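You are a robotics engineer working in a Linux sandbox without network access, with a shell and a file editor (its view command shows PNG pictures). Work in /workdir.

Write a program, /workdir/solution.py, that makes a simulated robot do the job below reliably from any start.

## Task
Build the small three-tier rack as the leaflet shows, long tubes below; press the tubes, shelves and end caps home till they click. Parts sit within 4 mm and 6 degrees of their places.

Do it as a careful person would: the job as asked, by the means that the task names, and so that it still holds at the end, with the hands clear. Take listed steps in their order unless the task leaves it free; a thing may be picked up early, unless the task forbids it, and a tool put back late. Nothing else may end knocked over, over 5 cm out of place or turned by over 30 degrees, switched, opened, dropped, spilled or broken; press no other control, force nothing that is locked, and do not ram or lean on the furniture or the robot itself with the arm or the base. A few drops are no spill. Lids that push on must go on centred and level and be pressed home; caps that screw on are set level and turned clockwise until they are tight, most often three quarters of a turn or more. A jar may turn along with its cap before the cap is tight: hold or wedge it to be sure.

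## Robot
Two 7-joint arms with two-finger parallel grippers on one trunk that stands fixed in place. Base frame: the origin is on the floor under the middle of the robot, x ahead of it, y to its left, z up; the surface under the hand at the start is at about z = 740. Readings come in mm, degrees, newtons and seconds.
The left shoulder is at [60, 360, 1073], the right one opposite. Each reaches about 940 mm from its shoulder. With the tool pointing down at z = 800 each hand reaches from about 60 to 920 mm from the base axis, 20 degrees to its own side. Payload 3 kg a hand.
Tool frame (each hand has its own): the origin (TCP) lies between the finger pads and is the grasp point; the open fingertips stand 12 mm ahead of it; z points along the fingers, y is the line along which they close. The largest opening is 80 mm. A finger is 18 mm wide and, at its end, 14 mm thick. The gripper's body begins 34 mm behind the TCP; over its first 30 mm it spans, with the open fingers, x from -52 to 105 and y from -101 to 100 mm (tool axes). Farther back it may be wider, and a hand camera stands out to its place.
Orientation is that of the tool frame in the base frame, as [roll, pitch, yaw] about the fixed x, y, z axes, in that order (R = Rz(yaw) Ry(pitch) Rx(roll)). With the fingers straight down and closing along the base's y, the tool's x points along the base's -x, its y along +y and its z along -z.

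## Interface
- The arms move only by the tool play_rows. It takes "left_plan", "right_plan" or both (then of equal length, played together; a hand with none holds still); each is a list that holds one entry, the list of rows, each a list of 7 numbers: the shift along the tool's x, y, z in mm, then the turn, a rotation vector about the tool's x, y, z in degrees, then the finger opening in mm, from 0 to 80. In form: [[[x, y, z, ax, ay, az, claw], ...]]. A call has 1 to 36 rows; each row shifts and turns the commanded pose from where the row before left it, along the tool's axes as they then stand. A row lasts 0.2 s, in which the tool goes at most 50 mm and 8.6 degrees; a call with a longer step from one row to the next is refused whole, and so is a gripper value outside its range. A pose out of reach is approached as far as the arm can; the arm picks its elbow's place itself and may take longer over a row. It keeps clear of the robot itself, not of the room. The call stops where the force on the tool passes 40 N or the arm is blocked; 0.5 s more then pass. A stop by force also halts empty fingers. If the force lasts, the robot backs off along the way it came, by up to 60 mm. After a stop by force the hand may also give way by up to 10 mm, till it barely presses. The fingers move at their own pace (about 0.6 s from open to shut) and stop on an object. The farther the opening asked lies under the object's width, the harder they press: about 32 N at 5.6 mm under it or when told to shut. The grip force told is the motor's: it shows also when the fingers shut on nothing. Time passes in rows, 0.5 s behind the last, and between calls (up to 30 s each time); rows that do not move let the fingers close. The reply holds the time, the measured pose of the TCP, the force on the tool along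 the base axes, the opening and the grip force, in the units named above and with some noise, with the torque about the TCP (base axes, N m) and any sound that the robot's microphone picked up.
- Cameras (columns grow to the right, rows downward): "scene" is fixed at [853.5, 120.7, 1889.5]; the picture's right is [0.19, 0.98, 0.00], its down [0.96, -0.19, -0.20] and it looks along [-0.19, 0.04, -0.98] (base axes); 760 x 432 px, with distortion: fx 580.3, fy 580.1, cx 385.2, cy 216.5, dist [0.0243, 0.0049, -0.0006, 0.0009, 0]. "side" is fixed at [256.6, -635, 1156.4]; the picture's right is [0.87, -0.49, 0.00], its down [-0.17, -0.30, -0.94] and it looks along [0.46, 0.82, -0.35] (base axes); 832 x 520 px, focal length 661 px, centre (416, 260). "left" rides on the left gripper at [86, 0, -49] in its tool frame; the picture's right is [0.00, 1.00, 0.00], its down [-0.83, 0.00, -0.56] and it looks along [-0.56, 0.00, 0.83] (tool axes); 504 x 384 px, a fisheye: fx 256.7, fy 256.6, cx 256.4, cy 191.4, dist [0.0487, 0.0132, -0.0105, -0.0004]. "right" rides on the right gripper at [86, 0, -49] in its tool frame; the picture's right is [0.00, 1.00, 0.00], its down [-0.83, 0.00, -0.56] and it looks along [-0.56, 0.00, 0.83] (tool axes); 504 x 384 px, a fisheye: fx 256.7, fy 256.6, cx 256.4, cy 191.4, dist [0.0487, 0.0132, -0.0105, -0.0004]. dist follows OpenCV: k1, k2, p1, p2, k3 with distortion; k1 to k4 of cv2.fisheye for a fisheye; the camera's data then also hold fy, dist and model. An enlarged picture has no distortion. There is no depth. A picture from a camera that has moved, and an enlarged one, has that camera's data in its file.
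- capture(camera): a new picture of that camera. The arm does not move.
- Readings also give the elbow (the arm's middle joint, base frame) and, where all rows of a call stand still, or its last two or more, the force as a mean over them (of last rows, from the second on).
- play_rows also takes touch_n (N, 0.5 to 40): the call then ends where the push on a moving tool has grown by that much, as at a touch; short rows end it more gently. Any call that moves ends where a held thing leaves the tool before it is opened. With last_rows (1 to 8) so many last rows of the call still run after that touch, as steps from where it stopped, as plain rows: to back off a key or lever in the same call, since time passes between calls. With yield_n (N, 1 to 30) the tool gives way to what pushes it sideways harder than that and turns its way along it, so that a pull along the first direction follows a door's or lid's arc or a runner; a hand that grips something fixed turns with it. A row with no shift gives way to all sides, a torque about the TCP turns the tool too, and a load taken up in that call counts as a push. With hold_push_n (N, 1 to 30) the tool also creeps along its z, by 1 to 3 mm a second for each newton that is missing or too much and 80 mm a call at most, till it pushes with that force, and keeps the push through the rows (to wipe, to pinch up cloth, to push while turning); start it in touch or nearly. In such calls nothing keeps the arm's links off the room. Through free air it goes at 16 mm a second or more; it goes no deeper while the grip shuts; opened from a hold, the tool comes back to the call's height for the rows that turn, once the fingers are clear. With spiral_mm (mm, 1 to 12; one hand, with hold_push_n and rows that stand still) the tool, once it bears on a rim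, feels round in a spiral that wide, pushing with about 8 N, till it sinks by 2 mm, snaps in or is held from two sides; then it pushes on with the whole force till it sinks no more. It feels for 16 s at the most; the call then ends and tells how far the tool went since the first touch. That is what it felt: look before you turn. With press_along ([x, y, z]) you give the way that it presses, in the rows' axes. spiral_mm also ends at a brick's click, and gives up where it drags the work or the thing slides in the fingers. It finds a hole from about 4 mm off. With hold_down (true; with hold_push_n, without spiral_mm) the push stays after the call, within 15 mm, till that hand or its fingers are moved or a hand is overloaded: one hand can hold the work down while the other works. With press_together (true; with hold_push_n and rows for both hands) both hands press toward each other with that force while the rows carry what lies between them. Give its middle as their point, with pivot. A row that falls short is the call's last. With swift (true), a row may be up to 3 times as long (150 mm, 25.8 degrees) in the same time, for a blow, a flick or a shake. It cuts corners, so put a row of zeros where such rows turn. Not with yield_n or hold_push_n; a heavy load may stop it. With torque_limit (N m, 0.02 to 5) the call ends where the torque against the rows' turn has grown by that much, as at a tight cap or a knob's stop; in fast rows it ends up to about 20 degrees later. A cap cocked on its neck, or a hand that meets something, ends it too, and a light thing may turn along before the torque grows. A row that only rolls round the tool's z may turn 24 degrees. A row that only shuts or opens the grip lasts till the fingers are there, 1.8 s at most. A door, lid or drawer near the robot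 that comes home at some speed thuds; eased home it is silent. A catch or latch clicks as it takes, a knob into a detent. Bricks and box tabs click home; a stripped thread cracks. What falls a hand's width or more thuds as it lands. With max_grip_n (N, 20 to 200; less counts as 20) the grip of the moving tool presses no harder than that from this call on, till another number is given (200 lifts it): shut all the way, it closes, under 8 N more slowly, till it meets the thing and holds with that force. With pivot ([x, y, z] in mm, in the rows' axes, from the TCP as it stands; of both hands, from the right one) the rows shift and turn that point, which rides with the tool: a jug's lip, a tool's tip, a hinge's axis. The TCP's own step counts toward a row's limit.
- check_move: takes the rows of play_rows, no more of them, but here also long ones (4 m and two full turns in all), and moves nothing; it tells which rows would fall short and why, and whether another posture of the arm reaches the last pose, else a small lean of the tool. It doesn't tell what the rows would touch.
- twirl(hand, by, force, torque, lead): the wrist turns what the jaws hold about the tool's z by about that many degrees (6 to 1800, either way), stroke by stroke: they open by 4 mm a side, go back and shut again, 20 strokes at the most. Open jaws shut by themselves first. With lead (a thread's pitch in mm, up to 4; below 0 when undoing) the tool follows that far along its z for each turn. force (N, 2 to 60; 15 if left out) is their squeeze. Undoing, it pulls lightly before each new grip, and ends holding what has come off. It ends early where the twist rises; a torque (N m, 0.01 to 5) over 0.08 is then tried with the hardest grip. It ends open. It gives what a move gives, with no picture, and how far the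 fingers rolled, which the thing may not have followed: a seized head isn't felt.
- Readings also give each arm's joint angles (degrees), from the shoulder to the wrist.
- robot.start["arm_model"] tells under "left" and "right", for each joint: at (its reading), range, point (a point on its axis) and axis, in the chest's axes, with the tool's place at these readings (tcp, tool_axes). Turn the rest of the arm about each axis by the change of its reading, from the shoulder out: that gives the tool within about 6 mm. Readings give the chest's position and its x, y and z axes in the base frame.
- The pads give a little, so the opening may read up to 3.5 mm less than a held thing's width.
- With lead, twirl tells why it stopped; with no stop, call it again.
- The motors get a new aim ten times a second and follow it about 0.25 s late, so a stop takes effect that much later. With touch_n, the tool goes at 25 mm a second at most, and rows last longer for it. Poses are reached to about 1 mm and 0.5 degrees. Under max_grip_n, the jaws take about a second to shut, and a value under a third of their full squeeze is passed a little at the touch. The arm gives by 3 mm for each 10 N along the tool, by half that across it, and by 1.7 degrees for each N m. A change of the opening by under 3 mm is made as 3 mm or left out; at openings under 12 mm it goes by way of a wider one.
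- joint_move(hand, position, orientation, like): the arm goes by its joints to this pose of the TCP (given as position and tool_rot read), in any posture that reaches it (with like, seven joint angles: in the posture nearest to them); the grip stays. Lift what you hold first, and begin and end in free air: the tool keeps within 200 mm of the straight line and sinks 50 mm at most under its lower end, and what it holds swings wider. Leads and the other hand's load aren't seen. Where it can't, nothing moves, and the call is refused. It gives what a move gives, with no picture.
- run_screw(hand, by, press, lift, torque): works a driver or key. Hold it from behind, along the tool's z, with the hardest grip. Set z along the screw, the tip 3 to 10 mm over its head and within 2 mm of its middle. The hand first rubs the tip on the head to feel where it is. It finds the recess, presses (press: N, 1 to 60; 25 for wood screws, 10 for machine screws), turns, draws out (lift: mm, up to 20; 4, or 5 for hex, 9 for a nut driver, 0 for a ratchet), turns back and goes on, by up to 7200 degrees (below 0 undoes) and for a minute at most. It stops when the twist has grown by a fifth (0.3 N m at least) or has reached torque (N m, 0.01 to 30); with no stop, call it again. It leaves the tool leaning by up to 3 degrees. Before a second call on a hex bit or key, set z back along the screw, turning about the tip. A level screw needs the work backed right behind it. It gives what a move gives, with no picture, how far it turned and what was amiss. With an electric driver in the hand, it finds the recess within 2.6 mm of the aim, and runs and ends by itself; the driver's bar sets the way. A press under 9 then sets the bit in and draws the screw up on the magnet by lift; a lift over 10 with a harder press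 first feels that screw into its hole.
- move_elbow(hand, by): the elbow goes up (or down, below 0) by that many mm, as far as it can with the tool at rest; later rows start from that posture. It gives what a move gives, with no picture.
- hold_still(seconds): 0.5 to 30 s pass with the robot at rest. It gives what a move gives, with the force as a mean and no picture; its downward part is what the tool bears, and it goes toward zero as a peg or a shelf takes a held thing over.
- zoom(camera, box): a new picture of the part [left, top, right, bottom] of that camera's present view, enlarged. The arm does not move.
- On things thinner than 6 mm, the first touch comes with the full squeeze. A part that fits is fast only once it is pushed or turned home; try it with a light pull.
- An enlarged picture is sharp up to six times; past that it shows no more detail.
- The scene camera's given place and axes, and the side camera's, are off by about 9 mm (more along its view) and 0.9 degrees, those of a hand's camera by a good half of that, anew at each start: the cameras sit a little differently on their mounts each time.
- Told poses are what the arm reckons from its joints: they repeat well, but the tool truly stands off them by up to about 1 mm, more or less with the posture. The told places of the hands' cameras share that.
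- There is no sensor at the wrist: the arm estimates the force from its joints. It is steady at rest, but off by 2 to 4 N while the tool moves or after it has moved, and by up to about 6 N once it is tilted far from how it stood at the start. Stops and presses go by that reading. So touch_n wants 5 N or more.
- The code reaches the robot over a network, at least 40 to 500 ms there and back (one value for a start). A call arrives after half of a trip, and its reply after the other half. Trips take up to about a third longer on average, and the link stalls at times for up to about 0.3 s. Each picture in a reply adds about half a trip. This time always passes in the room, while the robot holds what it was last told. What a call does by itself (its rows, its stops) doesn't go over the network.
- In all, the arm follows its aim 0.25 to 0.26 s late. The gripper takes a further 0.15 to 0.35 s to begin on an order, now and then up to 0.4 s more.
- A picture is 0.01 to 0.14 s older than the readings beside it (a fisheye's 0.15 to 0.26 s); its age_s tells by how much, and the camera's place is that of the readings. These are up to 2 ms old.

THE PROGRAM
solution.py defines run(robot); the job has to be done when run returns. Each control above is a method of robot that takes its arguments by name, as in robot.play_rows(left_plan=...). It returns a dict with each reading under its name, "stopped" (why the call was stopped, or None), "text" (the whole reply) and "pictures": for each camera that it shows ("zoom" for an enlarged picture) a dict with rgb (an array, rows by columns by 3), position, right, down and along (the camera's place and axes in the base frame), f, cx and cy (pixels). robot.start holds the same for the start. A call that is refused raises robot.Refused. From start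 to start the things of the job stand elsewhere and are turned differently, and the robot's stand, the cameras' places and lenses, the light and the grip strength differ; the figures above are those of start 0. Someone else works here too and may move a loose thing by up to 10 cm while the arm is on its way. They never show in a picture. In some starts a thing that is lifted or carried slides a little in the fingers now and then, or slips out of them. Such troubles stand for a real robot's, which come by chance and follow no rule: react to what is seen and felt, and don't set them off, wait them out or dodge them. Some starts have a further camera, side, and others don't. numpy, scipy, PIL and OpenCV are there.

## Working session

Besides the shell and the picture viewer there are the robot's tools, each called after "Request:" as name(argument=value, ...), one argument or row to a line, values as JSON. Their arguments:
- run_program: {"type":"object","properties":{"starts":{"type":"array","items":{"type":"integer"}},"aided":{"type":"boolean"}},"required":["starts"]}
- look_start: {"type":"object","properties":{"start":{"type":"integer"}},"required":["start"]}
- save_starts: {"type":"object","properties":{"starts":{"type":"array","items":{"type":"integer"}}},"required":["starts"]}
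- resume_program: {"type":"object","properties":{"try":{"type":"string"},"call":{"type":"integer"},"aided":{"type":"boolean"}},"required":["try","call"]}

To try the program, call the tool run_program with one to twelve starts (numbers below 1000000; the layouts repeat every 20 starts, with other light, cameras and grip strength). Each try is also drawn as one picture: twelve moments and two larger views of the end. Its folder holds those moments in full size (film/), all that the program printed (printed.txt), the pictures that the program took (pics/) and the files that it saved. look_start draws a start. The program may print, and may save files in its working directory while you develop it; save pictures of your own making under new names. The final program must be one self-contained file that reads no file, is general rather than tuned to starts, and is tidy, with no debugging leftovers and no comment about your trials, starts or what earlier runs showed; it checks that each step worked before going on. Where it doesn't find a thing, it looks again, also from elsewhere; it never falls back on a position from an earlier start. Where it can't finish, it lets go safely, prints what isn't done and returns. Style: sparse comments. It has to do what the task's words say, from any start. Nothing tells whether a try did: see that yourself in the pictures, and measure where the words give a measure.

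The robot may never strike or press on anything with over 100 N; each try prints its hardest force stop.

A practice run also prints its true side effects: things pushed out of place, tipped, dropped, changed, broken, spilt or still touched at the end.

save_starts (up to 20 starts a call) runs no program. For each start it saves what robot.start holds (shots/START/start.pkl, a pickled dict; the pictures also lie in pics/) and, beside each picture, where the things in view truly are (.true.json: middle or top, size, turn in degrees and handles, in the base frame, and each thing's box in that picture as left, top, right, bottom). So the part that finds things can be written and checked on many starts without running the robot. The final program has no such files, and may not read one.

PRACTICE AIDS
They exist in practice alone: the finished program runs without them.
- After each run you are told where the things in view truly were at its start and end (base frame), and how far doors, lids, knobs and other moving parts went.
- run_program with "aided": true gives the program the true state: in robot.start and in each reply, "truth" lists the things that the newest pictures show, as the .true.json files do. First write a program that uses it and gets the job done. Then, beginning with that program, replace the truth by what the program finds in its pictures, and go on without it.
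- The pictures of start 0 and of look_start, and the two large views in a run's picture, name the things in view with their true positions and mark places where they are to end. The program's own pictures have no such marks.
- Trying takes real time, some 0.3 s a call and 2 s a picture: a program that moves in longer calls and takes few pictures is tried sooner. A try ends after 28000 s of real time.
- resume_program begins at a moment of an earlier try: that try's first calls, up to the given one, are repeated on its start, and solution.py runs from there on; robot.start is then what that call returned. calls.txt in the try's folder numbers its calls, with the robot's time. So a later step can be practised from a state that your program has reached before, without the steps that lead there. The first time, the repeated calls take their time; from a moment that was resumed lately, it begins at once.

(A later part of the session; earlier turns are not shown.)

```bash
cd /workdir; cat src/f_job.py
```

```text
# ---------------------------------------------------------------- the job

LOOKOUTS = [(480, 370, -12), (660, 370, 0), (640, 90, 0), (470, 90, -12)]
LOOKOUT_HEIGHT, LOOKOUT_SHIFTS = 1100, (0, 45, -35)
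STEPS = [LONG] * 4 + [PANEL] * 2 + [BLUE] + [SHORT] * 4 + [PANEL] * 2 + [RED] + [CAP] * 4
NUDGES = [(0, 0), (0, 0), (1, 0), (-1, 0), (0, 1), (0, -1), (2, 0), (-2, 0)]


def around(T, low, high):
    return apply(T, Box(low, high).corners())


class Job:
    def __init__(self, robot):
        self.arms = [Arm(robot, "left"), Arm(robot, "right")]
        self.planner = Planner(self.arms)
        self.world = self.site = self.to_press = self.dropped = None
        self.todo = list(STEPS)
        self.just_surveyed, self.shifts = False, 0

    # ------------------------------------------------------------ getting about

    def park(self, arm):
        if not arm.parked:
            arm.follow((self.world.route(arm, arm.home) if self.world else []) + [arm.home])
            arm.straighten()
            arm.parked = True

    def travel(self, arm, goal, rest=2):
        for other in self.arms:
            if other is not arm:
                self.park(other)
        step = 21 if arm.load else 40
        arm.follow(self.world.route(arm, goal) if self.world else [goal], step)
        arm.straighten()
        arm.follow([goal], step, rest=rest)

    # ------------------------------------------------------------ looking

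    def wide_views(self, shift):
        views = []
        for arm in sorted(self.arms, key=lambda arm: arm.parked):
            for x, y, tilt in LOOKOUTS:
                self.travel(arm, down((x + shift, (y - shift) * arm.sign, LOOKOUT_HEIGHT), 0, tilt))
                views.append(arm.look())
        return views

    def missing(self):
        """How many parts of each kind are needed but not known to stand anywhere."""
        needed = Counter(self.todo + [BLOCK] + [BLACK] * (not self.world.rack))
        return needed - Counter(part.kind for part in self.world.parts)

    def take_stock(self, views):
        """Finds the table and the large parts anew. Returns leads to the small parts, likeliest first."""
        keep_views(self, views)  # dev
        rack = self.world and self.world.rack
        blockers, standing, parts = [], [], []
        if rack:
            self.find_rack(nearest(views, rack.deck.T, 1)[0], wide=True)
            blockers, standing = rack.block(rack.surface[:, 2].max()), [rack.deck]
        survey = Survey(views, blockers)
        for kind in [kind for kind in (RED, BLUE) if kind in self.todo] + [BLOCK] + [BLACK] * (not rack):
            T = survey.find_large(kind, footprint(standing + parts, 40))
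            parts += [Part(kind, T)] if T is not None else self.world.of(BLOCK) if rack and kind is BLOCK else []
        room = self.world.room if rack else Room(survey.table_top(parts), (-540, 540))
        self.world, self.just_surveyed = World(room, parts, rack), True
        self.last_survey = map_picture(survey, room)  # dev
        allowed = (room.edge_distance > 6) & (room.far_distance > 15) & ~footprint(standing + parts, 8)
        tubes = [tube for block in self.world.of(BLOCK) for tube in survey.find_tubes(block) if tube.kind in self.todo]
        lying = survey.find_lying(self.todo[0], allowed, models(parts)) if rack and self.todo[0] in TUBES else []
        return survey.find_small(self.missing(), allowed, models(parts + tubes)) + lying + tubes

    def first_stock(self, views):
        for lead in self.take_stock(views):
            if lead.kind in self.missing() and not lead.lean:
                self.world = self.world.with_part(lead)
        show_world(self, self.last_survey)  # dev

    def fallen(self, views):
        """Leads to missing parts on top of other things, then to the outline of a dropped one near where it fell."""
        rack = self.world.rack
        survey = Survey(views, rack.block(rack.deck.T[2, 3]) if rack else ())
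        things = self.world.of(BLUE, RED, BLOCK) + ([rack.deck] if rack else [])
        free = ~footprint(rack.fitted if rack else [], 12)
        tops = [(footprint([thing], 0) & free, thing.T[2, 3] - TABLE + (BLOCK.height if thing.kind is BLOCK else CLOTH_HEIGHT))
                for thing in things]
        for thing, (area, floor) in zip(things, tops):
            if thing.kind is not BLACK and (PANEL in self.missing() or CAP in self.missing()):
                yield from survey.find_small(self.missing(), area, floor=floor)[:2]
        if self.dropped and self.dropped.kind in SMALL and self.dropped.kind in self.missing():
            table = self.world.room.top & free & ~footprint(things, 0)
            yield from survey.find_near(self.dropped, [*tops, (table, 0)])

    def survey(self):
        """Looks over the table anew. Small parts that aren't where they were get a close look; unclear ones come last."""
        views, tried, unclear = [], [], []
        for shift in LOOKOUT_SHIFTS:
            views += self.wide_views(shift)
            known = [part for part in self.world.parts if part.kind in SMALL]
            leads = self.take_stock(views)
            for part in known:
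                if any(part.near(lead, 6) for lead in leads):
                    self.world = self.world.with_part(part)
            for lead in chain(leads, known, self.fallen(views)):
                if self.wants(lead, [part for part in tried if part.lean == lead.lean]):
                    part, quality = self.inspect(lead)
                    if quality > 0.52 and self.wants(part):
                        self.world = self.world.with_part(part)
                    else:
                        tried.append(lead)
                        unclear.append((part, quality))
            show_world(self, self.last_survey)  # dev
            if not self.missing():
                return
            print("Not found yet:", ", ".join(kind.name for kind in self.missing()))
        for part, quality in sorted(unclear, key=lambda found: -found[1]):
            if quality and self.wants(part):
                self.world = self.world.with_part(part)

    def wants(self, part, ruled_out=()):
        """Whether the part is of a missing kind and not one that is known already."""
        return part.kind in self.missing() and not any(part.near(other, 15) for other in [*self.world.parts, *ruled_out])

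    def viewpoints(self, arm, centre, distance, lowest, wishes):
        """Tool poses that look at the centre, as near to each wish (turn, tilt, slant) as can be, and their cost."""
        options, poses = list(product(range(-80, 81, 10), (-15, 0, 10, 20, 30), (24, 34))), []
        for turn, tilt, slant in options:
            R = down((0, 0, 0), arm.heading(centre) + turn, tilt)[:3, :3]
            ray = R @ [-np.sin(np.radians(slant)), 0, np.cos(np.radians(slant))]
            poses.append(frame(centre - distance * ray - R @ arm.mount[:3, 3], R))
        poses, rack = np.array(poses), self.world.rack
        costs = np.where(poses[:, 2, 3] < lowest, np.inf, self.world.costs(arm, poses, arm.opening, margin=30))
        if rack:
            costs += 30 * hidden(rack.block(rack.deck.T[2, 3]), (poses @ arm.mount)[:, :3, 3], centre, 12)
        costs = costs + norm((np.array(options) - np.array(wishes)[:, None]) / (5, 3, 6), axis=2)
        return poses[costs.argmin(1)], costs.min(1).sum()

    def close_views(self, T, low, high, tilt=0):
        """Enlarged pictures of a box from two sides, by the hand that gets there best."""
        centre, sides, views = apply(T, np.add(low, high) / 2), ((-45, tilt, 24), (45, tilt, 24)), []
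        options = [(*self.viewpoints(arm, centre, distance, centre[2] + 70, sides), arm)
                   for distance in (190, 260, 340) for arm in self.arms]
        poses, cost, arm = min(options, key=lambda option: option[1] + option[0][:, 2, 3].mean() / 30)
        log('close', arm.side, cost)
        for pose in poses if np.isfinite(cost) else ():
            self.travel(arm, pose)
            views.append(arm.look(around(T, low, high)))
        return views

    def inspect(self, lead):
        """Looks at a small part closely. Returns it as it stands or lies, and how well it is seen (0: it isn't there)."""
        kind, blockers = lead.kind, self.world.beside(lead)
        views = self.close_views(lead.T, kind.box.lo - 20, kind.box.hi + 20)
        if not views:
            return lead, 0
        ways = [(0, 0), (180, 0), *product((90, 134), range(0, 360, 20))] if kind is CAP else [(lead.lean, 0)]
        guesses = [Part(kind, lead.stand @ flat(0, 0, 0, turn) @ resting(kind, lean)) for lean, turn in ways]
        fits = sorted((locate_part(views, guess, 12, 10, blockers=blockers) for guess in guesses), key=lambda f: -f[1])
        part, quality = likeliest((Part(kind, T), agreement(views, Part(kind, T), blockers)) for T, _ in fits[:6])
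        for view in views: show(view, 'inspect', quality, (kind.model, part.T))  # dev
        log('INSPECT', kind.name, quality, part.xy, part.lean, yaw_of(part.T), versus(kind, part.T))
        inside_a_thing = hidden(blockers, part.middle[None], part.middle + UP, 1).any()
        least = 0.33 if kind in TUBES or kind is PANEL and not part.lean else 0.48
        return part, quality if quality > least and not inside_a_thing else 0

    def calibrate(self, arm, target, fittings=()):
        """Measures how the hand's camera is mounted by looking at one thing from several sides."""
        model = target.kind.model + placed(models(fittings), inv(target.T))
        height = max(part.kind.height for part in [target, *fittings])
        T, sightings, arm.error[:] = target.T, [], 0
        wishes = (0, 0, 24), (-80, 0, 24), (0, 30, 24), (80, 0, 24)
        for pose in self.viewpoints(arm, apply(T, UP * height / 2), 225 + height / 3, TABLE + height + 45, wishes)[0]:
            self.travel(arm, pose)
            x, y = np.array(target.kind.size[:2]) / 2 + 12
            view = arm.look(around(T, (-x, -y, 0), (x, y, height)))
            depths = steps(6 if sightings else 24, 6)[:, None] * unit(view.eye - T[:3, 3])
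            guesses = [T] + [slide(view, model, frame(depth) @ T, 25, 2.5, (-2, 0, 2))[0] for depth in depths]
            seen, quality = likeliest(fit([view], model, guess, [9] * 3 + [1] * 3, (8, 6, 4, 3, 2)) for guess in guesses)
            show(view, 'cal', quality, (model, seen))  # dev
            if quality > 0.55:
                points, tangents = view.outline(model, seen)
                sightings.append((view, points, *view.edges_near(seen, points, tangents, 2)))
                arm.error[:], T = solve_mounting(sightings, model, T, arm.error)
            log('mount', arm.side, arm.error, T[:3, 3], yaw_of(T), quality)
        if len(sightings) < 3:
            raise Trouble(f"the {target.kind.name} isn't where it was")

    def get_bearings(self):
        """The first look round, with each hand's camera calibrated on a thing that it shows."""
        for shift in LOOKOUT_SHIFTS * 2:
            try:
                views = self.wide_views(shift)
                self.first_stock(views)
                for arm, kind in zip(self.arms, (BLACK, BLOCK)):
                    if not self.world.of(kind):
                        raise Trouble(f"the {kind.name} isn't in sight")
                    self.calibrate(arm, self.world.of(kind)[0], self.world.of(*TUBES) if kind is BLOCK else ())
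                self.first_stock(views)
                checkpoint(self, views)  # dev
                return
            except Trouble as trouble:
                print("Trouble:", trouble)
        raise Trouble("too many troubles")

    def find_rack(self, view, blockers=(), wide=False):
        rack = self.world.rack
        T, quality = locate([view], rack.model, rack.deck.T, 6, 2, 4, blockers=[*blockers, *rack.clutter])
        if wide:
            guess = slide(view, rack.model, rack.deck.T, 110, 5, range(-48, 49, 4), blockers=blockers)[0]
            clutter = placed(rack.clutter, guess @ inv(rack.deck.T))
            T, quality = likeliest([(T, quality), locate([view], rack.model, guess, 6, 3, blockers=[*blockers, *clutter])])
        show(view, 'rack', quality, (rack.model, T))  # dev
        log('rack', quality, T[:3, 3], yaw_of(T), T[:3, 3] - rack.deck.T[:3, 3])
        if quality < 0.35:
            raise Trouble("the rack isn't where it was")
        rack.deck.T = flat(*T[:2, 3], rack.deck.T[2, 3], yaw_of(T))

    def find_part(self, arm, part):
        """Measures the part from close by. Unless all was just surveyed, a poor match means that it was moved."""
        kind = part.kind
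        view = arm.look(around(part.T, kind.box.lo - (8, 8, 0), kind.box.hi + (8, 8, 0)))
        T, quality = locate_part([view], part, 7, 3.5, blockers=self.world.beside(part))
        show(view, 'pick', quality, (kind.model, T))  # dev
        log('seen', kind.name, quality, T[:3, 3], yaw_of(T), T[:3, 3] - part.T[:3, 3], versus(kind, T))
        if quality < (0.3 if self.just_surveyed else 0.6 if kind in SHELVES else 0.42):
            self.world = self.world.without(part)
            raise Trouble(f"the {kind.name} isn't where it was")
        part.T = T

    def measure_load(self, arm, view):
        kind = arm.load.kind
        T, quality = find_held(view, kind, arm.taken, arm.knocked)
        log('held', kind.name, quality, untwist(T @ inv(arm.taken)))
        show(view, 'held', quality, (kind.model, view.tool @ T))  # dev
        if quality < 0.2:
            raise Trouble(f"the {kind.name} sits badly in the fingers")
        arm.load.T = T
        log('   true', versus(kind, view.tool @ T, view.tool))

    # ------------------------------------------------------------ handling

    def pick(self, move):
        arm, part, grip, name = move.arm, move.part, move.grip, move.part.kind.name
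        log('PICK', name, arm.side, part.xy, move.cost, yaw_of(move.grasp), 180 - lean_of(move.grasp), 'SLEEVE' * (grip is BY_SLEEVE), 'ASIDE' * (move.seat is None))
        offset = inv(part.T) @ move.grasp
        arm.opening, arm.grip, arm.knocked, arm.clicked = grip.opening, grip, False, False
        self.travel(arm, raised(move.grasp, grip.hover))
        self.find_part(arm, part)
        self.just_surveyed = False
        for aside in (0, 1.5, -1.5):
            grasp = part.T @ offset @ flat(0, aside, 0)
            above = raised(grasp, part.surface[:, 2].max() - grasp[2, 3] + 20)
            arm.follow([above], 15)
            if arm.lower(above, grasp, 5) < 3:
                break
            log('met something', aside, arm.pose[2, 3] - grasp[2, 3])
        else:
            raise Trouble(f"the fingers met something over the {name}")
        arm.set_opening(0)
        log('gripped', arm.read('grip_width'), arm.pose[2, 3] - grasp[2, 3])
        if not arm.holds():
            arm.set_opening(grip.opening)
            self.world = self.world.without(part)
            raise Trouble(f"the fingers missed the {name}")
        arm.taken = inv(arm.pose) @ part.T
        arm.taken[1, 3] -= apply(arm.taken, offset[:3, 3])[1]
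        arm.load, self.world = Part(part.kind, arm.taken), self.world.without(part)
        arm.lift(32, 12)

    def set_down(self, arm, goal):
        """Stands the load on the table. A part that had toppled is looked at afterwards."""
        load, kind, righting = arm.load, arm.load.kind, arm.grip in TOPPLED.values()
        goal = self.world.best_goal(arm, load, goal, arm.grip)[1]
        self.travel(arm, raised(goal, 35) @ inv(load.T))
        if kind in GRIPS and not righting:
            self.measure_load(arm, arm.look(apply(arm.pose, load.surface)))
        tool = goal @ inv(load.T)
        arm.follow([raised(tool, 30)], 10)
        if arm.lower(raised(tool, 30), raised(tool, -1), 4, 6) > 5:
            raise Trouble(f"something is under the {kind.name}")
        arm.release()
        part = arm.let_go.at_rest(TABLE if righting else goal[2, 3])
        if not righting:
            self.world = self.world.with_part(part)
        arm.lift(part.surface[:, 2].max() - arm.pose[2, 3] + 35, 15)
        if righting:
            part, quality = self.inspect(part)
            if not quality:
                raise Trouble(f"the {kind.name} isn't where it was set down")
            self.world = self.world.with_part(part)

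    def hand_over(self, move):
        """Passes a part that was taken toppled to the other hand. Returns what is left of the move."""
        giver, taker, kind = move.arm, move.taker, move.part.kind
        giving, taking, pose = meeting(giver, giver.load)
        back = flat(0, 0, -60)
        self.travel(giver, down(MEETING_PLACE, yaw_of(giving)), rest=0)
        taker.grip, taker.opening, taker.knocked, taker.clicked = GRIPS[kind], GRIPS[kind].opening + 6, True, False
        try:
            giver.follow([giving], 20)
            taker.follow([taking @ back])
            if not taker.follow([taking], 5, touch_n=8):
                taker.set_opening(0)
            log('handover', taker.read('grip_width'), taker.read('force'), untwist(inv(taking) @ taker.pose), untwist(inv(giving) @ giver.pose), str(giver.read('joint angles')), str(taker.read('joint angles')))
            if taker.holds():
                taker.taken = inv(taker.pose) @ pose
                taker.load = Part(kind, taker.taken)
                giver.release()
        finally:
            holder, other = (taker, giver) if taker.load else (giver, taker)
            other.set_opening(other.grip.opening)
            other.follow([other.pose @ back, down(other.home[:3, 3], yaw_of(other.pose))], 25)
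            holder.follow([down(MEETING_PLACE, yaw_of(holder.pose))])
        return replace(move, arm=taker) if holder is taker else replace(move, goal=move.part.T, seat=None)

    def back_off(self):
        """Lowers a load that is still held till it rests on something, lets go, and lifts the hands."""
        for arm in self.arms:
            if arm.load:
                arm.lower(arm.pose, raised(arm.pose, TABLE - apply(arm.pose, arm.load.surface)[:, 2].min()))
                arm.release()
            if not arm.parked:
                arm.set_opening(arm.opening or arm.read("grip_width") + 6)
                arm.lift(40, 12)

    # ------------------------------------------------------------ fitting

    def align(self, arm, seat, gap):
        """Hovers over the seat, measures load and rack in one picture, and returns the tool pose that seats the load."""
        rack, load, kind = self.world.rack, arm.load, arm.load.kind
        self.travel(arm, raised(rack.deck.T @ seat, gap) @ inv(load.T))
        x, y = np.array(kind.size[:2]) / 2 + 25
        most_lean = 0.8 if kind in SHELVES else 3 if kind is CAP else 1.2
        most_turn = 0.3 if kind in SHELVES else 0.7 if kind is PANEL else np.inf
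        for attempt in range(4):
            if attempt:
                arm.follow([raised(rack.deck.T @ seat, gap) @ inv(load.T)], 10, rest=2)
            view = arm.look(around(rack.deck.T @ seat, (-x, -y, 10 - seat[2, 3]), (x, y, gap + kind.height)))
            self.measure_load(arm, view)
            held = arm.pose @ load.T
            self.find_rack(view, placed(kind.model, held))
            off = untwist(inv(rack.deck.T @ seat) @ held)
            log('align', off)
            if norm(off[:2]) < 5 and norm(off[3:5]) < most_lean and abs(off[5]) < most_turn:
                break
        return frame((rack.deck.T @ seat - held)[:3, 3]) @ arm.pose

    def insert(self, arm, seat):
        """Brings the load onto its seat and lets go; a tube or cap only once it has clicked."""
        rack, kind = self.world.rack, arm.load.kind
        goal = rack.goal(kind, seat)
        seat = seat @ inv(goal) @ self.world.best_goal(arm, arm.load, goal, arm.grip)[1]
        entry, stop = rack.entry(kind), max(rack.shortfall(kind), 1.5)
        gap = entry + (0.3 * kind.height if kind in TUBES else 25 if kind is CAP else 9)
        for nudge in NUDGES:
            tool = self.align(arm, seat, gap)
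            tool[:2, 3] += tool[:2, :2] @ nudge * (1.1 if kind is CAP else 2)
            short = arm.lower(raised(tool, gap), raised(tool, stop), 3)
            log('short', short, arm.read('force'), arm.read('wrist_torque'))
            entered = short < (2.5 if kind is CAP else 9 if kind in TUBES else 6)
            if arm.clicked and kind in ROUND or entered and self.settle(arm, seat):
                break
            arm.knocked = True
            arm.follow([raised(tool, gap)], 8)
        else:
            raise Trouble(f"the {kind.name} won't go onto its seat")
        if kind is not PANEL:
            self.count_in(kind, seat, arm.clicked)
        arm.release()
        arm.follow([raised(tool, entry * (kind is PANEL) + 50)], 15, rest=2 * (kind is PANEL))
        if kind is PANEL and not self.find_on_seat(arm, kind, seat):
            raise Trouble("the side panel isn't on its tubes")

    def settle(self, arm, seat):
        """Pushes a tube or cap till it clicks, or sees that a shelf lies on all four tubes."""
        kind = arm.load.kind
        if kind not in ROUND:
            return kind is PANEL or self.lies_level(arm, seat)
        for force in (13, 22) if kind is CAP else (19, 27):
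            touched = arm.follow([raised(arm.pose, -13)], 1.5, touch_n=force)
            log('press', arm.clicked, touched, arm.read('force'))
            if arm.clicked or not touched:
                break
        return arm.clicked

    def count_in(self, kind, seat, home):
        self.world = self.world.with_rack(self.world.rack.plus(kind, seat))
        self.todo.pop(0)
        if not home:
            self.to_press = Part(kind, HERE if kind in SHELVES else seat)
        log('DONE', kind.name, len(self.todo))

    def lies_level(self, arm, seat):
        self.measure_load(arm, arm.look(apply(arm.pose, arm.load.surface)))
        held = arm.pose @ arm.load.T
        log('level', lean_of(held), held[2, 3] - (self.world.rack.deck.T @ seat)[2, 3])
        return lean_of(held) < 2 and held[2, 3] - (self.world.rack.deck.T @ seat)[2, 3] < 5.5

    def find_on_seat(self, arm, kind, seat):
        """Looks for a part that is no longer held on its seat, or on top of what leads to it."""
        rack, entry = self.world.rack, self.world.rack.entry(kind)
        T, low, high = rack.deck.T @ seat, kind.box.lo - 12, kind.box.hi + (12, 12, entry)
        outline = dict(blockers=placed(rack.model, rack.deck.T), silhouette=kind.dark)

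        def best_fit(views):
            guesses = [raised(T, dz) for dz in (*range(0, int(rack.shortfall(kind)) + 8, 4), entry)]
            guesses += slide(views[0], kind.model, raised(T, entry), 8, 1, **outline)
            return likeliest(fit(views, kind.model, guess, (1.5, 1.5, 2, 0.1, 0.1, 0.3), (4, 3, 2, 2), **outline)
                             for guess in guesses)

        views = [arm.look(around(T, low, high))]
        seen, quality = best_fit(views)
        if quality < 0.55:
            log('down1', quality, seen[2, 3] - T[2, 3])
            views = self.close_views(T, low, high, tilt=20) or views
            seen = best_fit(views)[0]
            quality = agreement(views, Part(kind, seen), outline["blockers"])
        height = seen[2, 3] - T[2, 3]
        for view in views: show(view, 'down', quality, (kind.model, seen))  # dev
        log('down', quality, height, versus(kind, seen))
        if quality < 0.4:
            return False
        if height < 0.75 * entry:
            self.count_in(kind, seat, height < 4 if kind is PANEL else arm.clicked)
        else:
            self.world = self.world.with_part(Part(kind, level(seen)))
        return True

    def fell_onto_seat(self, arm, kind, seat):
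        rack = self.world.rack
        way = raised(rack.deck.T @ seat, rack.entry(kind) + 60)[:3, 3] - (arm.pose @ arm.taken)[:3, 3]
        if norm(way[:2]) > 60:
            return False
        arm.set_opening(arm.grip.opening)
        arm.follow([raised(arm.pose, max(way[2], 0)), frame(way) @ arm.pose], 15, rest=2)
        return self.find_on_seat(arm, kind, seat)

    def press(self, part):
        """Presses a part that rests on its seat home with shut fingertips."""
        kind = part.kind
        top = apply(self.world.rack.deck.T @ part.T, UP * (CLOTH_HEIGHT if kind in SHELVES else kind.height))
        poses = np.array([down(top + 12 * UP, yaw) for yaw in range(0, 360, 10)])
        options = [(self.world.costs(arm, poses, 0, 45) + arm.parked, arm) for arm in self.arms]
        costs, arm = min(options, key=lambda option: option[0].min())
        tool = poses[costs.argmin()]
        arm.opening, arm.clicked = 0, False
        self.travel(arm, raised(tool, 45), rest=0)
        for force in (28, 35):
            arm.follow([raised(tool, 14)], 15)
            arm.lower(raised(tool, 14), raised(tool, -20), 2, force)
            log('pressed', arm.clicked, arm.pose[2, 3] - tool[2, 3], arm.read('force'))
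            if arm.clicked:
                break
        else:
            print(f"The {kind.name} was pressed, but no click was heard.")
        self.to_press = None
        arm.follow([raised(tool, 45)], 15)

    # ------------------------------------------------------------ the whole

    def deliver(self, move, origin):
        """Places what the hand has taken, or else puts it back."""
        arm, kind = move.arm, move.part.kind
        for attempt in range(3):
            try:
                if attempt:
                    arm.lift(min(70, 1150 - arm.pose[2, 3]), 15)
                if attempt and move.seat is not None:
                    arm.follow([arm.pose], rest=2)
                    self.find_rack(arm.look(), placed(arm.load.kind.model, arm.pose @ arm.load.T), wide=True)
                return self.set_down(arm, move.goal) if move.seat is None else self.insert(arm, move.seat)
            except Trouble as trouble:
                if isinstance(trouble, Slipped) and move.seat is not None and self.fell_onto_seat(arm, kind, move.seat):
                    return None
                if not arm.load:
                    self.dropped = arm.let_go.at_rest(TABLE)
                    raise
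                print("Trouble:", trouble)
                log('TROUBLE', str(trouble))
        self.set_down(arm, origin)
        raise Trouble(f"the {kind.name} had to be put back")

    def shift_rack(self):
        """Carries the whole rack away from a part that fell too near it to be seen or taken."""
        world = self.world
        hiding = self.dropped and self.dropped.kind in self.missing()
        move = self.planner.shift_rack(world.with_part(self.dropped) if hiding else world, self.todo)
        if not move:
            raise Trouble("the rack can't be moved")
        self.shifts += 1
        self.world, move.arm.let_go = World(world.room, world.parts + [move.part]), move.part
        try:
            self.pick(move)
            self.set_down(move.arm, move.goal)
        finally:
            self.back_off()
            self.world = world.with_rack(world.rack.moved_to(move.arm.let_go.T))
        self.survey()

    def step(self):
        if self.to_press:
            return self.press(self.to_press)
        if not self.world.rack and not self.world.of(BLACK):
            raise Trouble("no black shelf in sight")
        if not self.world.rack and (self.site is None or self.just_surveyed):
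            self.site = self.planner.choose_site(self.world, self.todo)
        move = self.planner.next_move(self.world, self.site, self.todo)
        if move:
            self.pick(move)
            if move.taker:
                move = self.hand_over(move)
            return self.deliver(move, move.goal if move.part.lean else move.part.T)
        if self.world.rack and self.just_surveyed and self.shifts < 2:
            return self.shift_rack()
        raise Trouble(f"no {(self.todo[0] if self.world.rack else BLACK).name} that can be placed")

    def build(self):
        self.get_bearings()
        troubles, in_doubt = 0, bool(self.missing())
        for _ in range(80):
            try:
                if in_doubt:
                    self.back_off()
                    self.survey()
                self.step()
                troubles, in_doubt = 0, False
            except Trouble as trouble:
                troubles, in_doubt = troubles + 1, True
                print("Trouble:", trouble)
                log('TROUBLE', str(trouble))
            if not self.todo and not self.to_press:
                return
            if troubles > 4:
                break
        raise Trouble("too many troubles")

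    def withdraw(self):
        for arm in self.arms:
            for _ in range(3):
                try:
                    if arm.load:
                        self.back_off()
                    self.park(arm)
                except Trouble as trouble:
                    print("Trouble:", trouble)


def run(robot):
    job = Job(robot)
    try:
        job.build()
        print("The rack is built.")
    except (Trouble, robot.Refused) as trouble:
        print(f"Stopped: {trouble}. Not fitted:", ", ".join(kind.name for kind in job.todo))
    job.withdraw()
```

```bash
cd /workdir; cat src/a_geom.py src/b_view.py
```

```text
"""Builds the three-tier rack with both arms, guided by the hand cameras.

Lengths are in mm, angles in degrees. Poses are 4x4 matrices; a part's origin is the middle of its foot.
"""
from collections import Counter
from dataclasses import dataclass, replace
from itertools import chain, product

import cv2
import numpy as np
from numpy.linalg import inv, norm
from scipy.optimize import least_squares, linear_sum_assignment
from scipy.spatial import KDTree
from scipy.spatial.transform import Rotation


class Trouble(Exception):
    """A step went wrong; it may work after a fresh look."""


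class Slipped(Trouble):
    """The load left the fingers."""


# ---------------------------------------------------------------- geometry

def rot(vector):
    return Rotation.from_rotvec(vector, degrees=True).as_matrix()


def rotvec(R):
    return Rotation.from_matrix(R).as_rotvec(degrees=True)


def frame(position=(0, 0, 0), R=np.eye(3)):
    T = np.eye(4)
    T[:3, :3], T[:3, 3] = R, position
    return T


def flat(x, y, z, yaw=0.0):
    c, s = np.cos(np.radians(yaw)), np.sin(np.radians(yaw))
    return np.array([[c, -s, 0, x], [s, c, 0, y], [0, 0, 1, z], [0, 0, 0, 1]])


def raised(T, dz):
    return flat(0, 0, dz) @ T


def twist(six):
    return frame(six[:3], rot(six[3:]))


def untwist(T):
    return np.r_[T[:3, 3], rotvec(T[:3, :3])]


def apply(T, points):
    return np.asarray(points, float) @ T[:3, :3].T + T[:3, 3]


def apply_each(poses, points):
    return np.asarray(points, float) @ poses[:, :3, :3].transpose(0, 2, 1) + poses[:, None, :3, 3]


def unit(v):
    return v / np.maximum(norm(v, axis=-1, keepdims=True), 1e-9)


def wrap(angle, period=360):
    return (angle + period / 2) % period - period / 2


def yaw_of(T):
    return np.degrees(np.arctan2(-T[..., 0, 1], T[..., 1, 1]))


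def lean_of(T):
    return np.degrees(np.arccos(np.clip(T[2, 2], -1, 1)))


def down(position, yaw=0.0, tilt=0.0):
    """Tool pose with the fingers down. At yaw 0 the camera is on the robot's side; tilt lowers the camera."""
    c, s = np.cos(np.radians(tilt)), np.sin(np.radians(tilt))
    return flat(*position, yaw) @ frame(R=[[-c, 0, s], [0, 1, 0], [-s, 0, -c]])


class Round:
    """A cylinder or cone along z. Rims 0 and 1 are its foot and its top."""

    def __init__(self, height, radius, top_radius=None, rims=(0, 1), bore=None):
        self.height, self.r0, self.r1 = height, radius, top_radius or radius
        self.rings = [((0, self.r0), (height, self.r1))[k] for k in rims] + ([(height, bore)] if bore else [])

    def edges(self, eye, step):
        points, tangents = [np.zeros((0, 3))], [np.zeros((0, 3))]
        for z, r in self.rings:
            a = np.linspace(0, 2 * np.pi, int(3 * np.pi * r / step) + 6, endpoint=False)
            points.append(np.c_[r * np.cos(a), r * np.sin(a), a * 0 + z])
            tangents.append(np.c_[-np.sin(a), np.cos(a), a * 0])
        grazing = (self.r0 + (self.r1 - self.r0) * eye[2] / self.height) / max(norm(eye[:2]), 1e-6)
        if abs(grazing) < 1:
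            n = int(self.height / step) + 1
            for a in np.arctan2(eye[1], eye[0]) + np.arccos(grazing) * np.array([-1, 1]):
                out = np.array([np.cos(a), np.sin(a), 0])
                side = (self.r1 - self.r0) * out + [0, 0, self.height]
                points.append(self.r0 * out + (np.arange(n)[:, None] + 0.5) / n * side)
                tangents.append(np.tile(unit(side), (n, 1)))
        return np.vstack(points), np.vstack(tangents)

    def hides(self, points, eye, grow):
        ray = eye - points
        dz = np.where(abs(ray[:, 2]) < 1e-9, 1e-9, ray[:, 2])
        a, b = (-grow - points[:, 2]) / dz, (self.height + grow - points[:, 2]) / dz
        lo, hi = np.maximum(np.minimum(a, b), 0), np.minimum(np.maximum(a, b), 1)
        nearest = -(points[:, :2] * ray[:, :2]).sum(1) / np.maximum((ray[:, :2] ** 2).sum(1), 1e-9)
        hit = np.zeros(len(points), bool)
        for t in (lo, hi, np.clip(nearest, lo, hi)):
            q = points + t[:, None] * ray
            hit |= np.hypot(q[:, 0], q[:, 1]) < self.r0 + (self.r1 - self.r0) * q[:, 2] / self.height + grow
        return hit & (lo < hi)


class Box:
    """A box; only its edges along the given axes are looked for in pictures."""

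    def __init__(self, lo, hi, axes=(0, 1, 2)):
        self.lo, self.hi, self.axes = np.minimum(lo, hi) * 1.0, np.maximum(lo, hi) * 1.0, axes

    def corners(self):
        return np.array(list(product(*zip(self.lo, self.hi))))

    def edges(self, eye, step):
        points, tangents = [np.zeros((0, 3))], [np.zeros((0, 3))]
        for k, a, b in product(self.axes, (self.lo, self.hi), (self.lo, self.hi)):
            n = int((self.hi[k] - self.lo[k]) / step / 2) + 1
            line = np.zeros((n, 3))
            line[:, k] = self.lo[k] + (np.arange(n) + 0.5) / n * (self.hi[k] - self.lo[k])
            line[:, k - 1], line[:, k - 2] = a[k - 1], b[k - 2]
            points.append(line)
            tangents.append(np.tile(np.eye(3)[k], (n, 1)))
        return np.vstack(points), np.vstack(tangents)

    def hides(self, points, eye, grow):
        ray = np.where(abs(eye - points) < 1e-9, 1e-9, eye - points)
        a, b = (self.lo - grow - points) / ray, (self.hi + grow - points) / ray
        return np.maximum(np.minimum(a, b).max(1), 0) < np.minimum(np.maximum(a, b).min(1), 1)

    def distance(self, points):
        beyond = np.maximum(self.lo - points, points - self.hi)
        return norm(np.maximum(beyond, 0), axis=-1) + np.minimum(beyond.max(-1), 0)

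    def surface(self, step=14):
        axes = [np.linspace(a, b, int(np.ceil((b - a) / step)) + 1) for a, b in zip(self.lo, self.hi)]
        points = np.stack(np.meshgrid(*axes), -1).reshape(-1, 3)
        return points[self.distance(points) > -1e-6]


def placed(model, T):
    """A model is a list of (solid, pose)."""
    return [(solid, T @ pose) for solid, pose in model]


def hidden(model, points, eye, grow):
    hit = np.zeros(len(points), bool)
    for solid, pose in model:
        back = inv(pose)
        hit |= solid.hides(apply(back, points), apply(back, eye), grow)
    return hit


# ---------------------------------------------------------------- the parts

HERE, UP = np.eye(4), np.array([0.0, 0.0, 1.0])
TABLE = 740.0
SOCKETS = [(105 * i, 52 * j) for i in (-1, 1) for j in (-1, 1)]
SOCKET_HEIGHT, SOCKET_DEPTH, CLOTH_HEIGHT, CAP_DEPTH = 38, 14, 24, 5
HOLES = [(48 * i - 72, 24 * j) for j in (-1, 1) for i in range(4)]
HOLE_FLOOR = 5


@dataclass(eq=False)
class Kind:
    name: str
    model: list
    size: tuple
    dark: bool = False

    def __post_init__(self):
        x, y, self.height = self.size
        self.box = Box((-x / 2, -y / 2, 0), (x / 2, y / 2, self.height))
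        self.surface = self.box.surface()


def shelf_kind(name):
    along_x = rot([0, 90, 0])
    model = [(Round(SOCKET_HEIGHT, 9, bore=6.5), flat(x, y, 0)) for x, y in SOCKETS]
    model += [(Box((-82.8, -52, CLOTH_HEIGHT - 1), (82.8, 52, CLOTH_HEIGHT), axes=(1,)), HERE)]
    for s in (-1, 1):
        model += [(Box((-4, -52, 7), (4, 52, 31.5), axes=()), flat(105 * s, 0, 0)),
                  (Round(210, 4, rims=()), frame((-105, 52 * s, 19), along_x)),
                  (Round(165.6, 4.8, rims=()), frame((-82.8, 52 * s, 19), along_x))]
    return Kind(name, model, (228, 122, SOCKET_HEIGHT))


def tube_kind(name, length):
    model = [(Round(length - 2, 5, rims=(0,)), flat(0, 0, 1)), (Round(1, 5, 4, rims=(1,)), flat(0, 0, length - 1))]
    return Kind(name, model, (10, 10, length))


BLACK, BLUE, RED = (shelf_kind(colour + " shelf") for colour in ("black", "blue", "red"))
LONG, SHORT = tube_kind("long tube", 125), tube_kind("short tube", 90)
PANEL = Kind("side panel", [(Round(52, 9, bore=7), flat(0, 52 * s, 0)) for s in (-1, 1)]
             + [(Box((-1.5, -44, 0), (1.5, 44, 52), axes=(1,)), HERE)], (18, 122, 52), dark=True)
CAP = Kind("end cap", [(Round(15, 12), HERE), (Round(5, 12, 7.2, rims=(1,)), flat(0, 0, 15))], (24, 24, 20), dark=True)
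BLOCK = Kind("tube block", [(Box((-100, -46, 0), (100, 46, 26)), HERE)], (200, 92, 26))
SHELVES, TUBES, ROUND, SMALL = (BLACK, BLUE, RED), (LONG, SHORT), (LONG, SHORT, CAP), (LONG, SHORT, CAP, PANEL)


def resting(kind, lean):
    """The pose of a part that rests over the origin with its top leaning toward x."""
    if not lean:
        return HERE
    T = frame(R=rot([0, lean, 0])) @ flat(0, 0, -kind.height / 2)
    return raised(T, -min(apply(pose, solid.edges(UP, 1)[0])[:, 2].min() for solid, pose in placed(kind.model, T)))


@dataclass(eq=False)
class Part:
    kind: Kind
    T: np.ndarray

    @property
    def middle(self):
        return apply(self.T, UP * self.kind.height / 2)

    @property
    def xy(self):
        return self.middle[:2]

    @property
    def lean(self):
        return round(lean_of(self.T))

    @property
    def stand(self):
        """The level pose under a part that rests."""
        return self.T @ inv(resting(self.kind, self.lean))

    @property
    def model(self):
        return placed(self.kind.model, self.T)

    @property
    def surface(self):
        return apply(self.T, self.kind.surface)

    def at_rest(self, floor):
        """The part as it is likely to stand or lie once let go; all but a cap look the same upside down."""
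        axis = self.T[:3, 2] * (1 if self.kind is CAP or self.T[2, 2] > 0 else -1)
        if axis[2] > 0.7:
            return Part(self.kind, flat(*self.xy, floor, yaw_of(self.T)))
        return Part(self.kind, flat(*self.xy, floor, np.degrees(np.arctan2(axis[1], axis[0]))) @ resting(self.kind, 90))

    def near(self, other, distance):
        return self.kind is other.kind and norm(self.xy - other.xy) < distance


def models(parts):
    return [solid for part in parts for solid in part.model]


# ---------------------------------------------------------------- fitting models to pictures

def finger_boxes(opening):
    half = opening / 2
    return [box for s in (-1, 1) for box in (Box((-10, s * half, -12), (10, s * (half + 15), 12)),
                                             Box((-12, s * (half + 2), -36), (12, s * (half + 28), -10)))]


def camera_pose(picture):
    axes = np.c_[picture["right"], picture["down"], picture["along"]]
    return frame(picture["position"], Rotation.from_matrix(axes).as_matrix())


def project(picture, camera, points):
    p = (np.asarray(points, float) - camera[:3, 3]) @ camera[:3, :3]
    if picture.get("model") == "fisheye":
        r = np.maximum(np.hypot(p[..., 0], p[..., 1]), 1e-9)
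        angle = np.arctan2(r, p[..., 2])
        gain = angle * np.polyval([*picture["dist"][::-1], 1], np.minimum(angle, 1.35) ** 2) / r
    else:
        gain = 1 / np.maximum(p[..., 2], 1e-6)
    return np.stack([picture["cx"] + picture["f"] * p[..., 0] * gain,
                     picture["cy"] + picture.get("fy", picture["f"]) * p[..., 1] * gain], -1)


def remounted(camera, tool, error):
    """The camera pose with its mounting error (shift and turn in the tool's axes) taken in."""
    axes = tool[:3, :3]
    return frame(camera[:3, 3] + axes @ error[:3], rot(axes @ error[3:]) @ camera[:3, :3])


def sample(image, uv):
    uv = uv.astype(np.float32)
    return cv2.remap(image, uv[..., 0], uv[..., 1], cv2.INTER_LINEAR, borderMode=cv2.BORDER_REPLICATE)


class View:
    """A picture from a hand camera. `error` is that hand's own array, so later calibration reaches old views."""

    def __init__(self, picture, tool, opening, error):
        self.picture, self.tool, self.error, self.hand = picture, tool, error, id(error)
        self.told = camera_pose(picture)
        self.image = cv2.GaussianBlur(picture["rgb"].astype(np.float32), (0, 0), 0.9)
        self.fingers = [(box, tool) for box in finger_boxes(opening)]

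    @property
    def camera(self):
        return remounted(self.told, self.tool, self.error)

    @property
    def eye(self):
        return self.camera[:3, 3]

    def project(self, points):
        return project(self.picture, self.camera, points)

    def scale(self, points):
        """Pixels per mm."""
        return self.picture["f"] / norm(points - self.eye, axis=-1)

    def inside(self, uv):
        return ((uv > 3) & (uv < np.array(self.image.shape[1::-1]) - 4)).all(-1)

    def sees(self, points):
        """Whether the points lie in the picture, away from the gripper."""
        ray = (points - self.eye) @ self.tool[:3, :3]
        return self.inside(self.project(points)) & (-ray[..., 0] < 1.19 * ray[..., 2])

    def outline(self, model, T, blockers=(), silhouette=False, across=(0, 0, 0)):
        """Visible edge points and their tangents in the model's frame, but for the edges that run along `across`.

        The tangents of a silhouette all run the same way round.
        """
        back, eye = inv(T), self.eye
        points, tangents = [], []
        for solid, pose in model:
            p, t = solid.edges(apply(inv(pose) @ back, eye), 2.0)
            points.append(apply(pose, p))
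            tangents.append(t @ pose[:3, :3].T)
        points, tangents = np.vstack(points), np.vstack(tangents)
        keep = self.inside(self.project(apply(T, points))) & (abs(tangents @ across) < 0.9)
        points, tangents, own_eye = points[keep], tangents[keep], apply(back, eye)
        keep = ~hidden(model, points, own_eye, -0.12)
        keep &= ~hidden([*self.fingers, *blockers], apply(T, points), eye, 1.5)
        if silhouette:
            aside = unit(np.cross(points - own_eye, tangents))
            covered = [hidden(model, own_eye + 3 * (points + s * aside - own_eye), own_eye, 0) for s in (-1, 1)]
            keep &= ~(covered[0] & covered[1])
            tangents[covered[0]] *= -1
        return points[keep], tangents[keep]

    def normals(self, points, tangents):
        uv = self.project(points)
        return uv, unit(self.project(points + 0.2 * tangents) - uv)[:, ::-1] * [1, -1]

    def edges_near(self, T, points, tangents, reach, dark=False):
        """For each model point the likeliest picture edge within `reach` pixels: place, normal and weight."""
        uv, normal = self.normals(apply(T, points), tangents @ T[:3, :3].T)
        offsets = np.arange(-reach - 1, reach + 1.01, 0.5)
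        across = uv[:, None] + offsets[:, None] * normal[:, None]
        along = (normal[:, ::-1] * [1, -1])[:, None]
        profile = sum(sample(self.image, across + k * along) for k in (-1.2, 0, 1.2)) / 3
        change = profile[:, 2:] - profile[:, :-2]
        slope = norm(change, axis=2) * (change.sum(2) > 0 if dark else 1)
        a, b, c, offsets = slope[:, :-2], slope[:, 1:-1], slope[:, 2:], offsets[2:-2]
        merit = np.where((b >= a) & (b > c), b / (b + 8) * np.exp(-0.5 * (offsets / reach) ** 2), 0)
        best = np.arange(len(uv)), merit.argmax(1)
        a, b, c, found = a[best], b[best], c[best], merit[best] > 0
        offset = found * (offsets[best[1]] + 0.25 * (a - c) / np.minimum(a - 2 * b + c, -1e-6))
        return uv + offset[:, None] * normal, normal, found * b ** 2 / (b ** 2 + 16)


def steps(span, step):
    return step * np.arange(-(span // step), span // step + 1)


def edge_scores(view, model, poses, shifts, step, **outline):
    """How well the outline lies on the picture's edges, blurred to suit the step, for each shift of each pose."""
    T, scores = poses[len(poses) // 2], np.zeros((len(shifts), len(poses)))
    points, tangents = view.outline(model, T, **outline)
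    if len(points) < 8:
        return scores
    some = slice(None, None, len(points) // 200 + 1)
    points, tangents = points[some], tangents[some]
    image = cv2.GaussianBlur(view.image, (0, 0), max(0.4 * step * view.scale(apply(T, points)).mean(), 0.3))
    slopes = np.dstack([cv2.Sobel(image, -1, 1, 0), cv2.Sobel(image, -1, 0, 1)]) / 8
    for k, pose in enumerate(poses):
        normal = view.normals(apply(pose, points), tangents @ pose[:3, :3].T)[1].astype(np.float32)
        uv = view.project(apply(pose, points + shifts[:, None]))
        both = sample(slopes, uv)
        slope = norm(both[..., :3] * normal[:, :1] + both[..., 3:] * normal[:, 1:], axis=2) * view.inside(uv)
        scores[:, k] = (slope / (slope + 5)).mean(1)
    return scores


def search(view, model, poses, shifts, step, count=1, **outline):
    """The few distinct shifted poses that score best."""
    scores, best = edge_scores(view, model, poses, shifts, step, **outline), []
    while scores.any() and len(best) < count:
        shift, k = np.unravel_index(scores.argmax(), scores.shape)
        best.append(poses[k] @ frame(shifts[shift]))
        scores[norm(shifts - shifts[shift], axis=1) < 3.1 * step] = 0
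    return best or [poses[len(poses) // 2]]


def slide(view, model, T, span, step, turns=(0,), count=1, **outline):
    shifts = np.array(list(product(steps(span, step), steps(span, step), [0])))
    return search(view, model, [T @ flat(0, 0, 0, turn) for turn in turns], shifts, step, count, **outline)


def fit(views, model, prior, sigma, reaches=(6, 4, 3, 2, 2), start=None, **outline):
    """Refines a pose against picture edges. Returns it with the share of the outline that was matched."""
    x = np.zeros(6) if start is None else untwist(inv(prior) @ start)
    stiffness = np.array(sigma, float) ** -2
    for reach in reaches:
        T, matches, scales = prior @ twist(x), [], []
        for view in views:
            points, tangents = view.outline(model, T, **outline)
            if len(points) >= 8:
                edges = view.edges_near(T, points, tangents, reach, dark=outline.get("silhouette"))
                matches.append((view.picture, view.camera, points, *edges))
                scales.append(view.scale(apply(T, points)))
        if not matches:
            return T, 0.0
        weights = np.concatenate([match[-1] for match in matches])

        def misses(x):
            T = prior @ twist(x)
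            return np.concatenate([((project(picture, camera, apply(T, points)) - uv) * normal).sum(1)
                                   for picture, camera, points, uv, normal, _ in matches])

        miss = misses(x)
        J = np.array([(misses(x + 1e-3 * e) - miss) / 1e-3 for e in np.eye(6)]).T
        for _ in range(3):
            w = weights / (1 + (miss / max(reach / 4, 0.4)) ** 2) / 4
            x = x - np.linalg.solve(J.T @ (J * w[:, None]) + np.diag(stiffness), J.T @ (w * miss) + stiffness * x)
            miss = misses(x)
    return prior @ twist(x), float((weights * (abs(miss) < np.maximum(0.8, 0.3 * np.concatenate(scales)))).mean())


def likeliest(fits):
    return max(fits, key=lambda found: found[1], default=(None, 0))


def level(T):
    return flat(*T[:3, 3], yaw_of(T))


def locate(views, model, T, span, turn=0.0, count=1, **outline):
    """Finds an upright thing near T."""
    step = max(span / 6, 1.0)
    sigma = (3, 3, 0.3, 0.02, 0.02, 2 if turn else 0.01)
    guesses = [T] + slide(views[0], model, T, span, step, steps(turn, step), count, **outline)
    T, quality = likeliest(fit(views, model, guess, sigma, **outline) for guess in guesses)
    return level(T), quality


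def locate_part(views, part, span, turn, **outline):
    """Finds a part near its pose, resting as it does. Returns its pose and how well it is seen."""
    rest, stand = resting(part.kind, part.lean), part.stand
    turn *= part.kind not in ROUND or part.lean % 180 != 0
    T, quality = locate(views, placed(part.kind.model, rest), stand, span, turn, silhouette=part.kind.dark, **outline)
    return flat(*T[:2, 3], stand[2, 3], yaw_of(T)) @ rest, quality


def agreement(views, part, blockers):
    """How well the pictures show a part, each taken on its own."""
    return np.mean([fit([view], part.kind.model, part.T, (0.7, 0.7, 0.7, 0.02, 0.02, 0.5), (4, 3, 2),
                        blockers=blockers, silhouette=part.kind.dark)[1] for view in views])


def solve_mounting(sightings, model, T, error):
    """Fits a camera's mounting error and the pose of a thing on the table that it saw from several sides."""
    spread = np.array([5, 5, 5, 0.5, 0.5, 0.5, 12, 12, 0.01, 0.05, 0.05, 3])
    T = raised(T, TABLE - T[2, 3])

    def misses(x):
        pose = T @ twist(x[6:])
        return np.concatenate(
            [((project(view.picture, remounted(view.told, view.tool, x[:6]), apply(pose, points)) - uv) * normal).sum(1)
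             * np.sqrt(weight) for view, points, uv, normal, weight in sightings] + [3 * x / spread])

    x = least_squares(misses, np.r_[error, np.zeros(6)], loss="soft_l1").x
    return x[:6], level(T @ twist(x[6:]))


def tube_slides(view, kind, T):
    """How far a held tube may have slid down: its side is smooth, so the first sharp edge along it is near its top."""
    slides = np.arange(32, -8, -0.25)
    middle = apply(T, UP * (kind.height - slides[:, None]))
    uv = view.project(middle + steps(1.5, 0.5)[:, None, None] * view.tool[:3, 1])
    slope = norm(np.diff(sample(view.image, uv).mean(0), axis=0), axis=1) / norm(np.diff(uv[0], axis=0), axis=1)
    first = slides[np.argmax(np.r_[slope, np.inf] > 10)]
    return np.arange(first - 6, first + 3, 0.7) if first > 6 else [0]


def find_held(view, kind, taken, knocked):
    """The pose of a part in the fingers, in the tool's frame. Since it was taken it may have slid down or swung."""
    tool, up, tube = view.tool, taken[:3, 2], kind in TUBES
    model = placed(kind.model, taken)
    slides = tube_slides(view, kind, tool @ taken) if tube else np.arange(-4, 22, 0.7)
    shifts = np.array([[x, y, 0] - dz * up for x in steps(0 if tube else 3, 1) for y in steps(1, 1) for dz in slides])
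    swings = [steps(1.2, 0.4)] + [steps(12, 0.4) if tube else steps(20, 2)] * (knocked or not tube)
    guesses = [search(view, model, [tool @ frame(R=rot([0, a, 0])) for a in angles], shifts, 0.7, across=up * tube)[0]
               for angles in swings]
    found = []
    for guess in guesses + [tool] * int(min(slides) < 3):
        T, quality = fit([view], model, guess, (1.2, 0.7, 0.7 if tube else 2, 0.7, 2, 0.5), (5, 4, 3, 2, 2))
        quality = (quality + fit([view], model, T, [0.01] * 6, (2,), across=up * tube)[1]) / 2
        moved = untwist(inv(tool) @ T)
        found.append((quality - 0.15 * ramp(norm(moved[:3]), 2, 6) - 0.03 * min(abs(moved[4]), 6), quality, T))
    _, quality, T = max(found, key=lambda f: f[0])
    return inv(tool) @ T @ taken, quality
```

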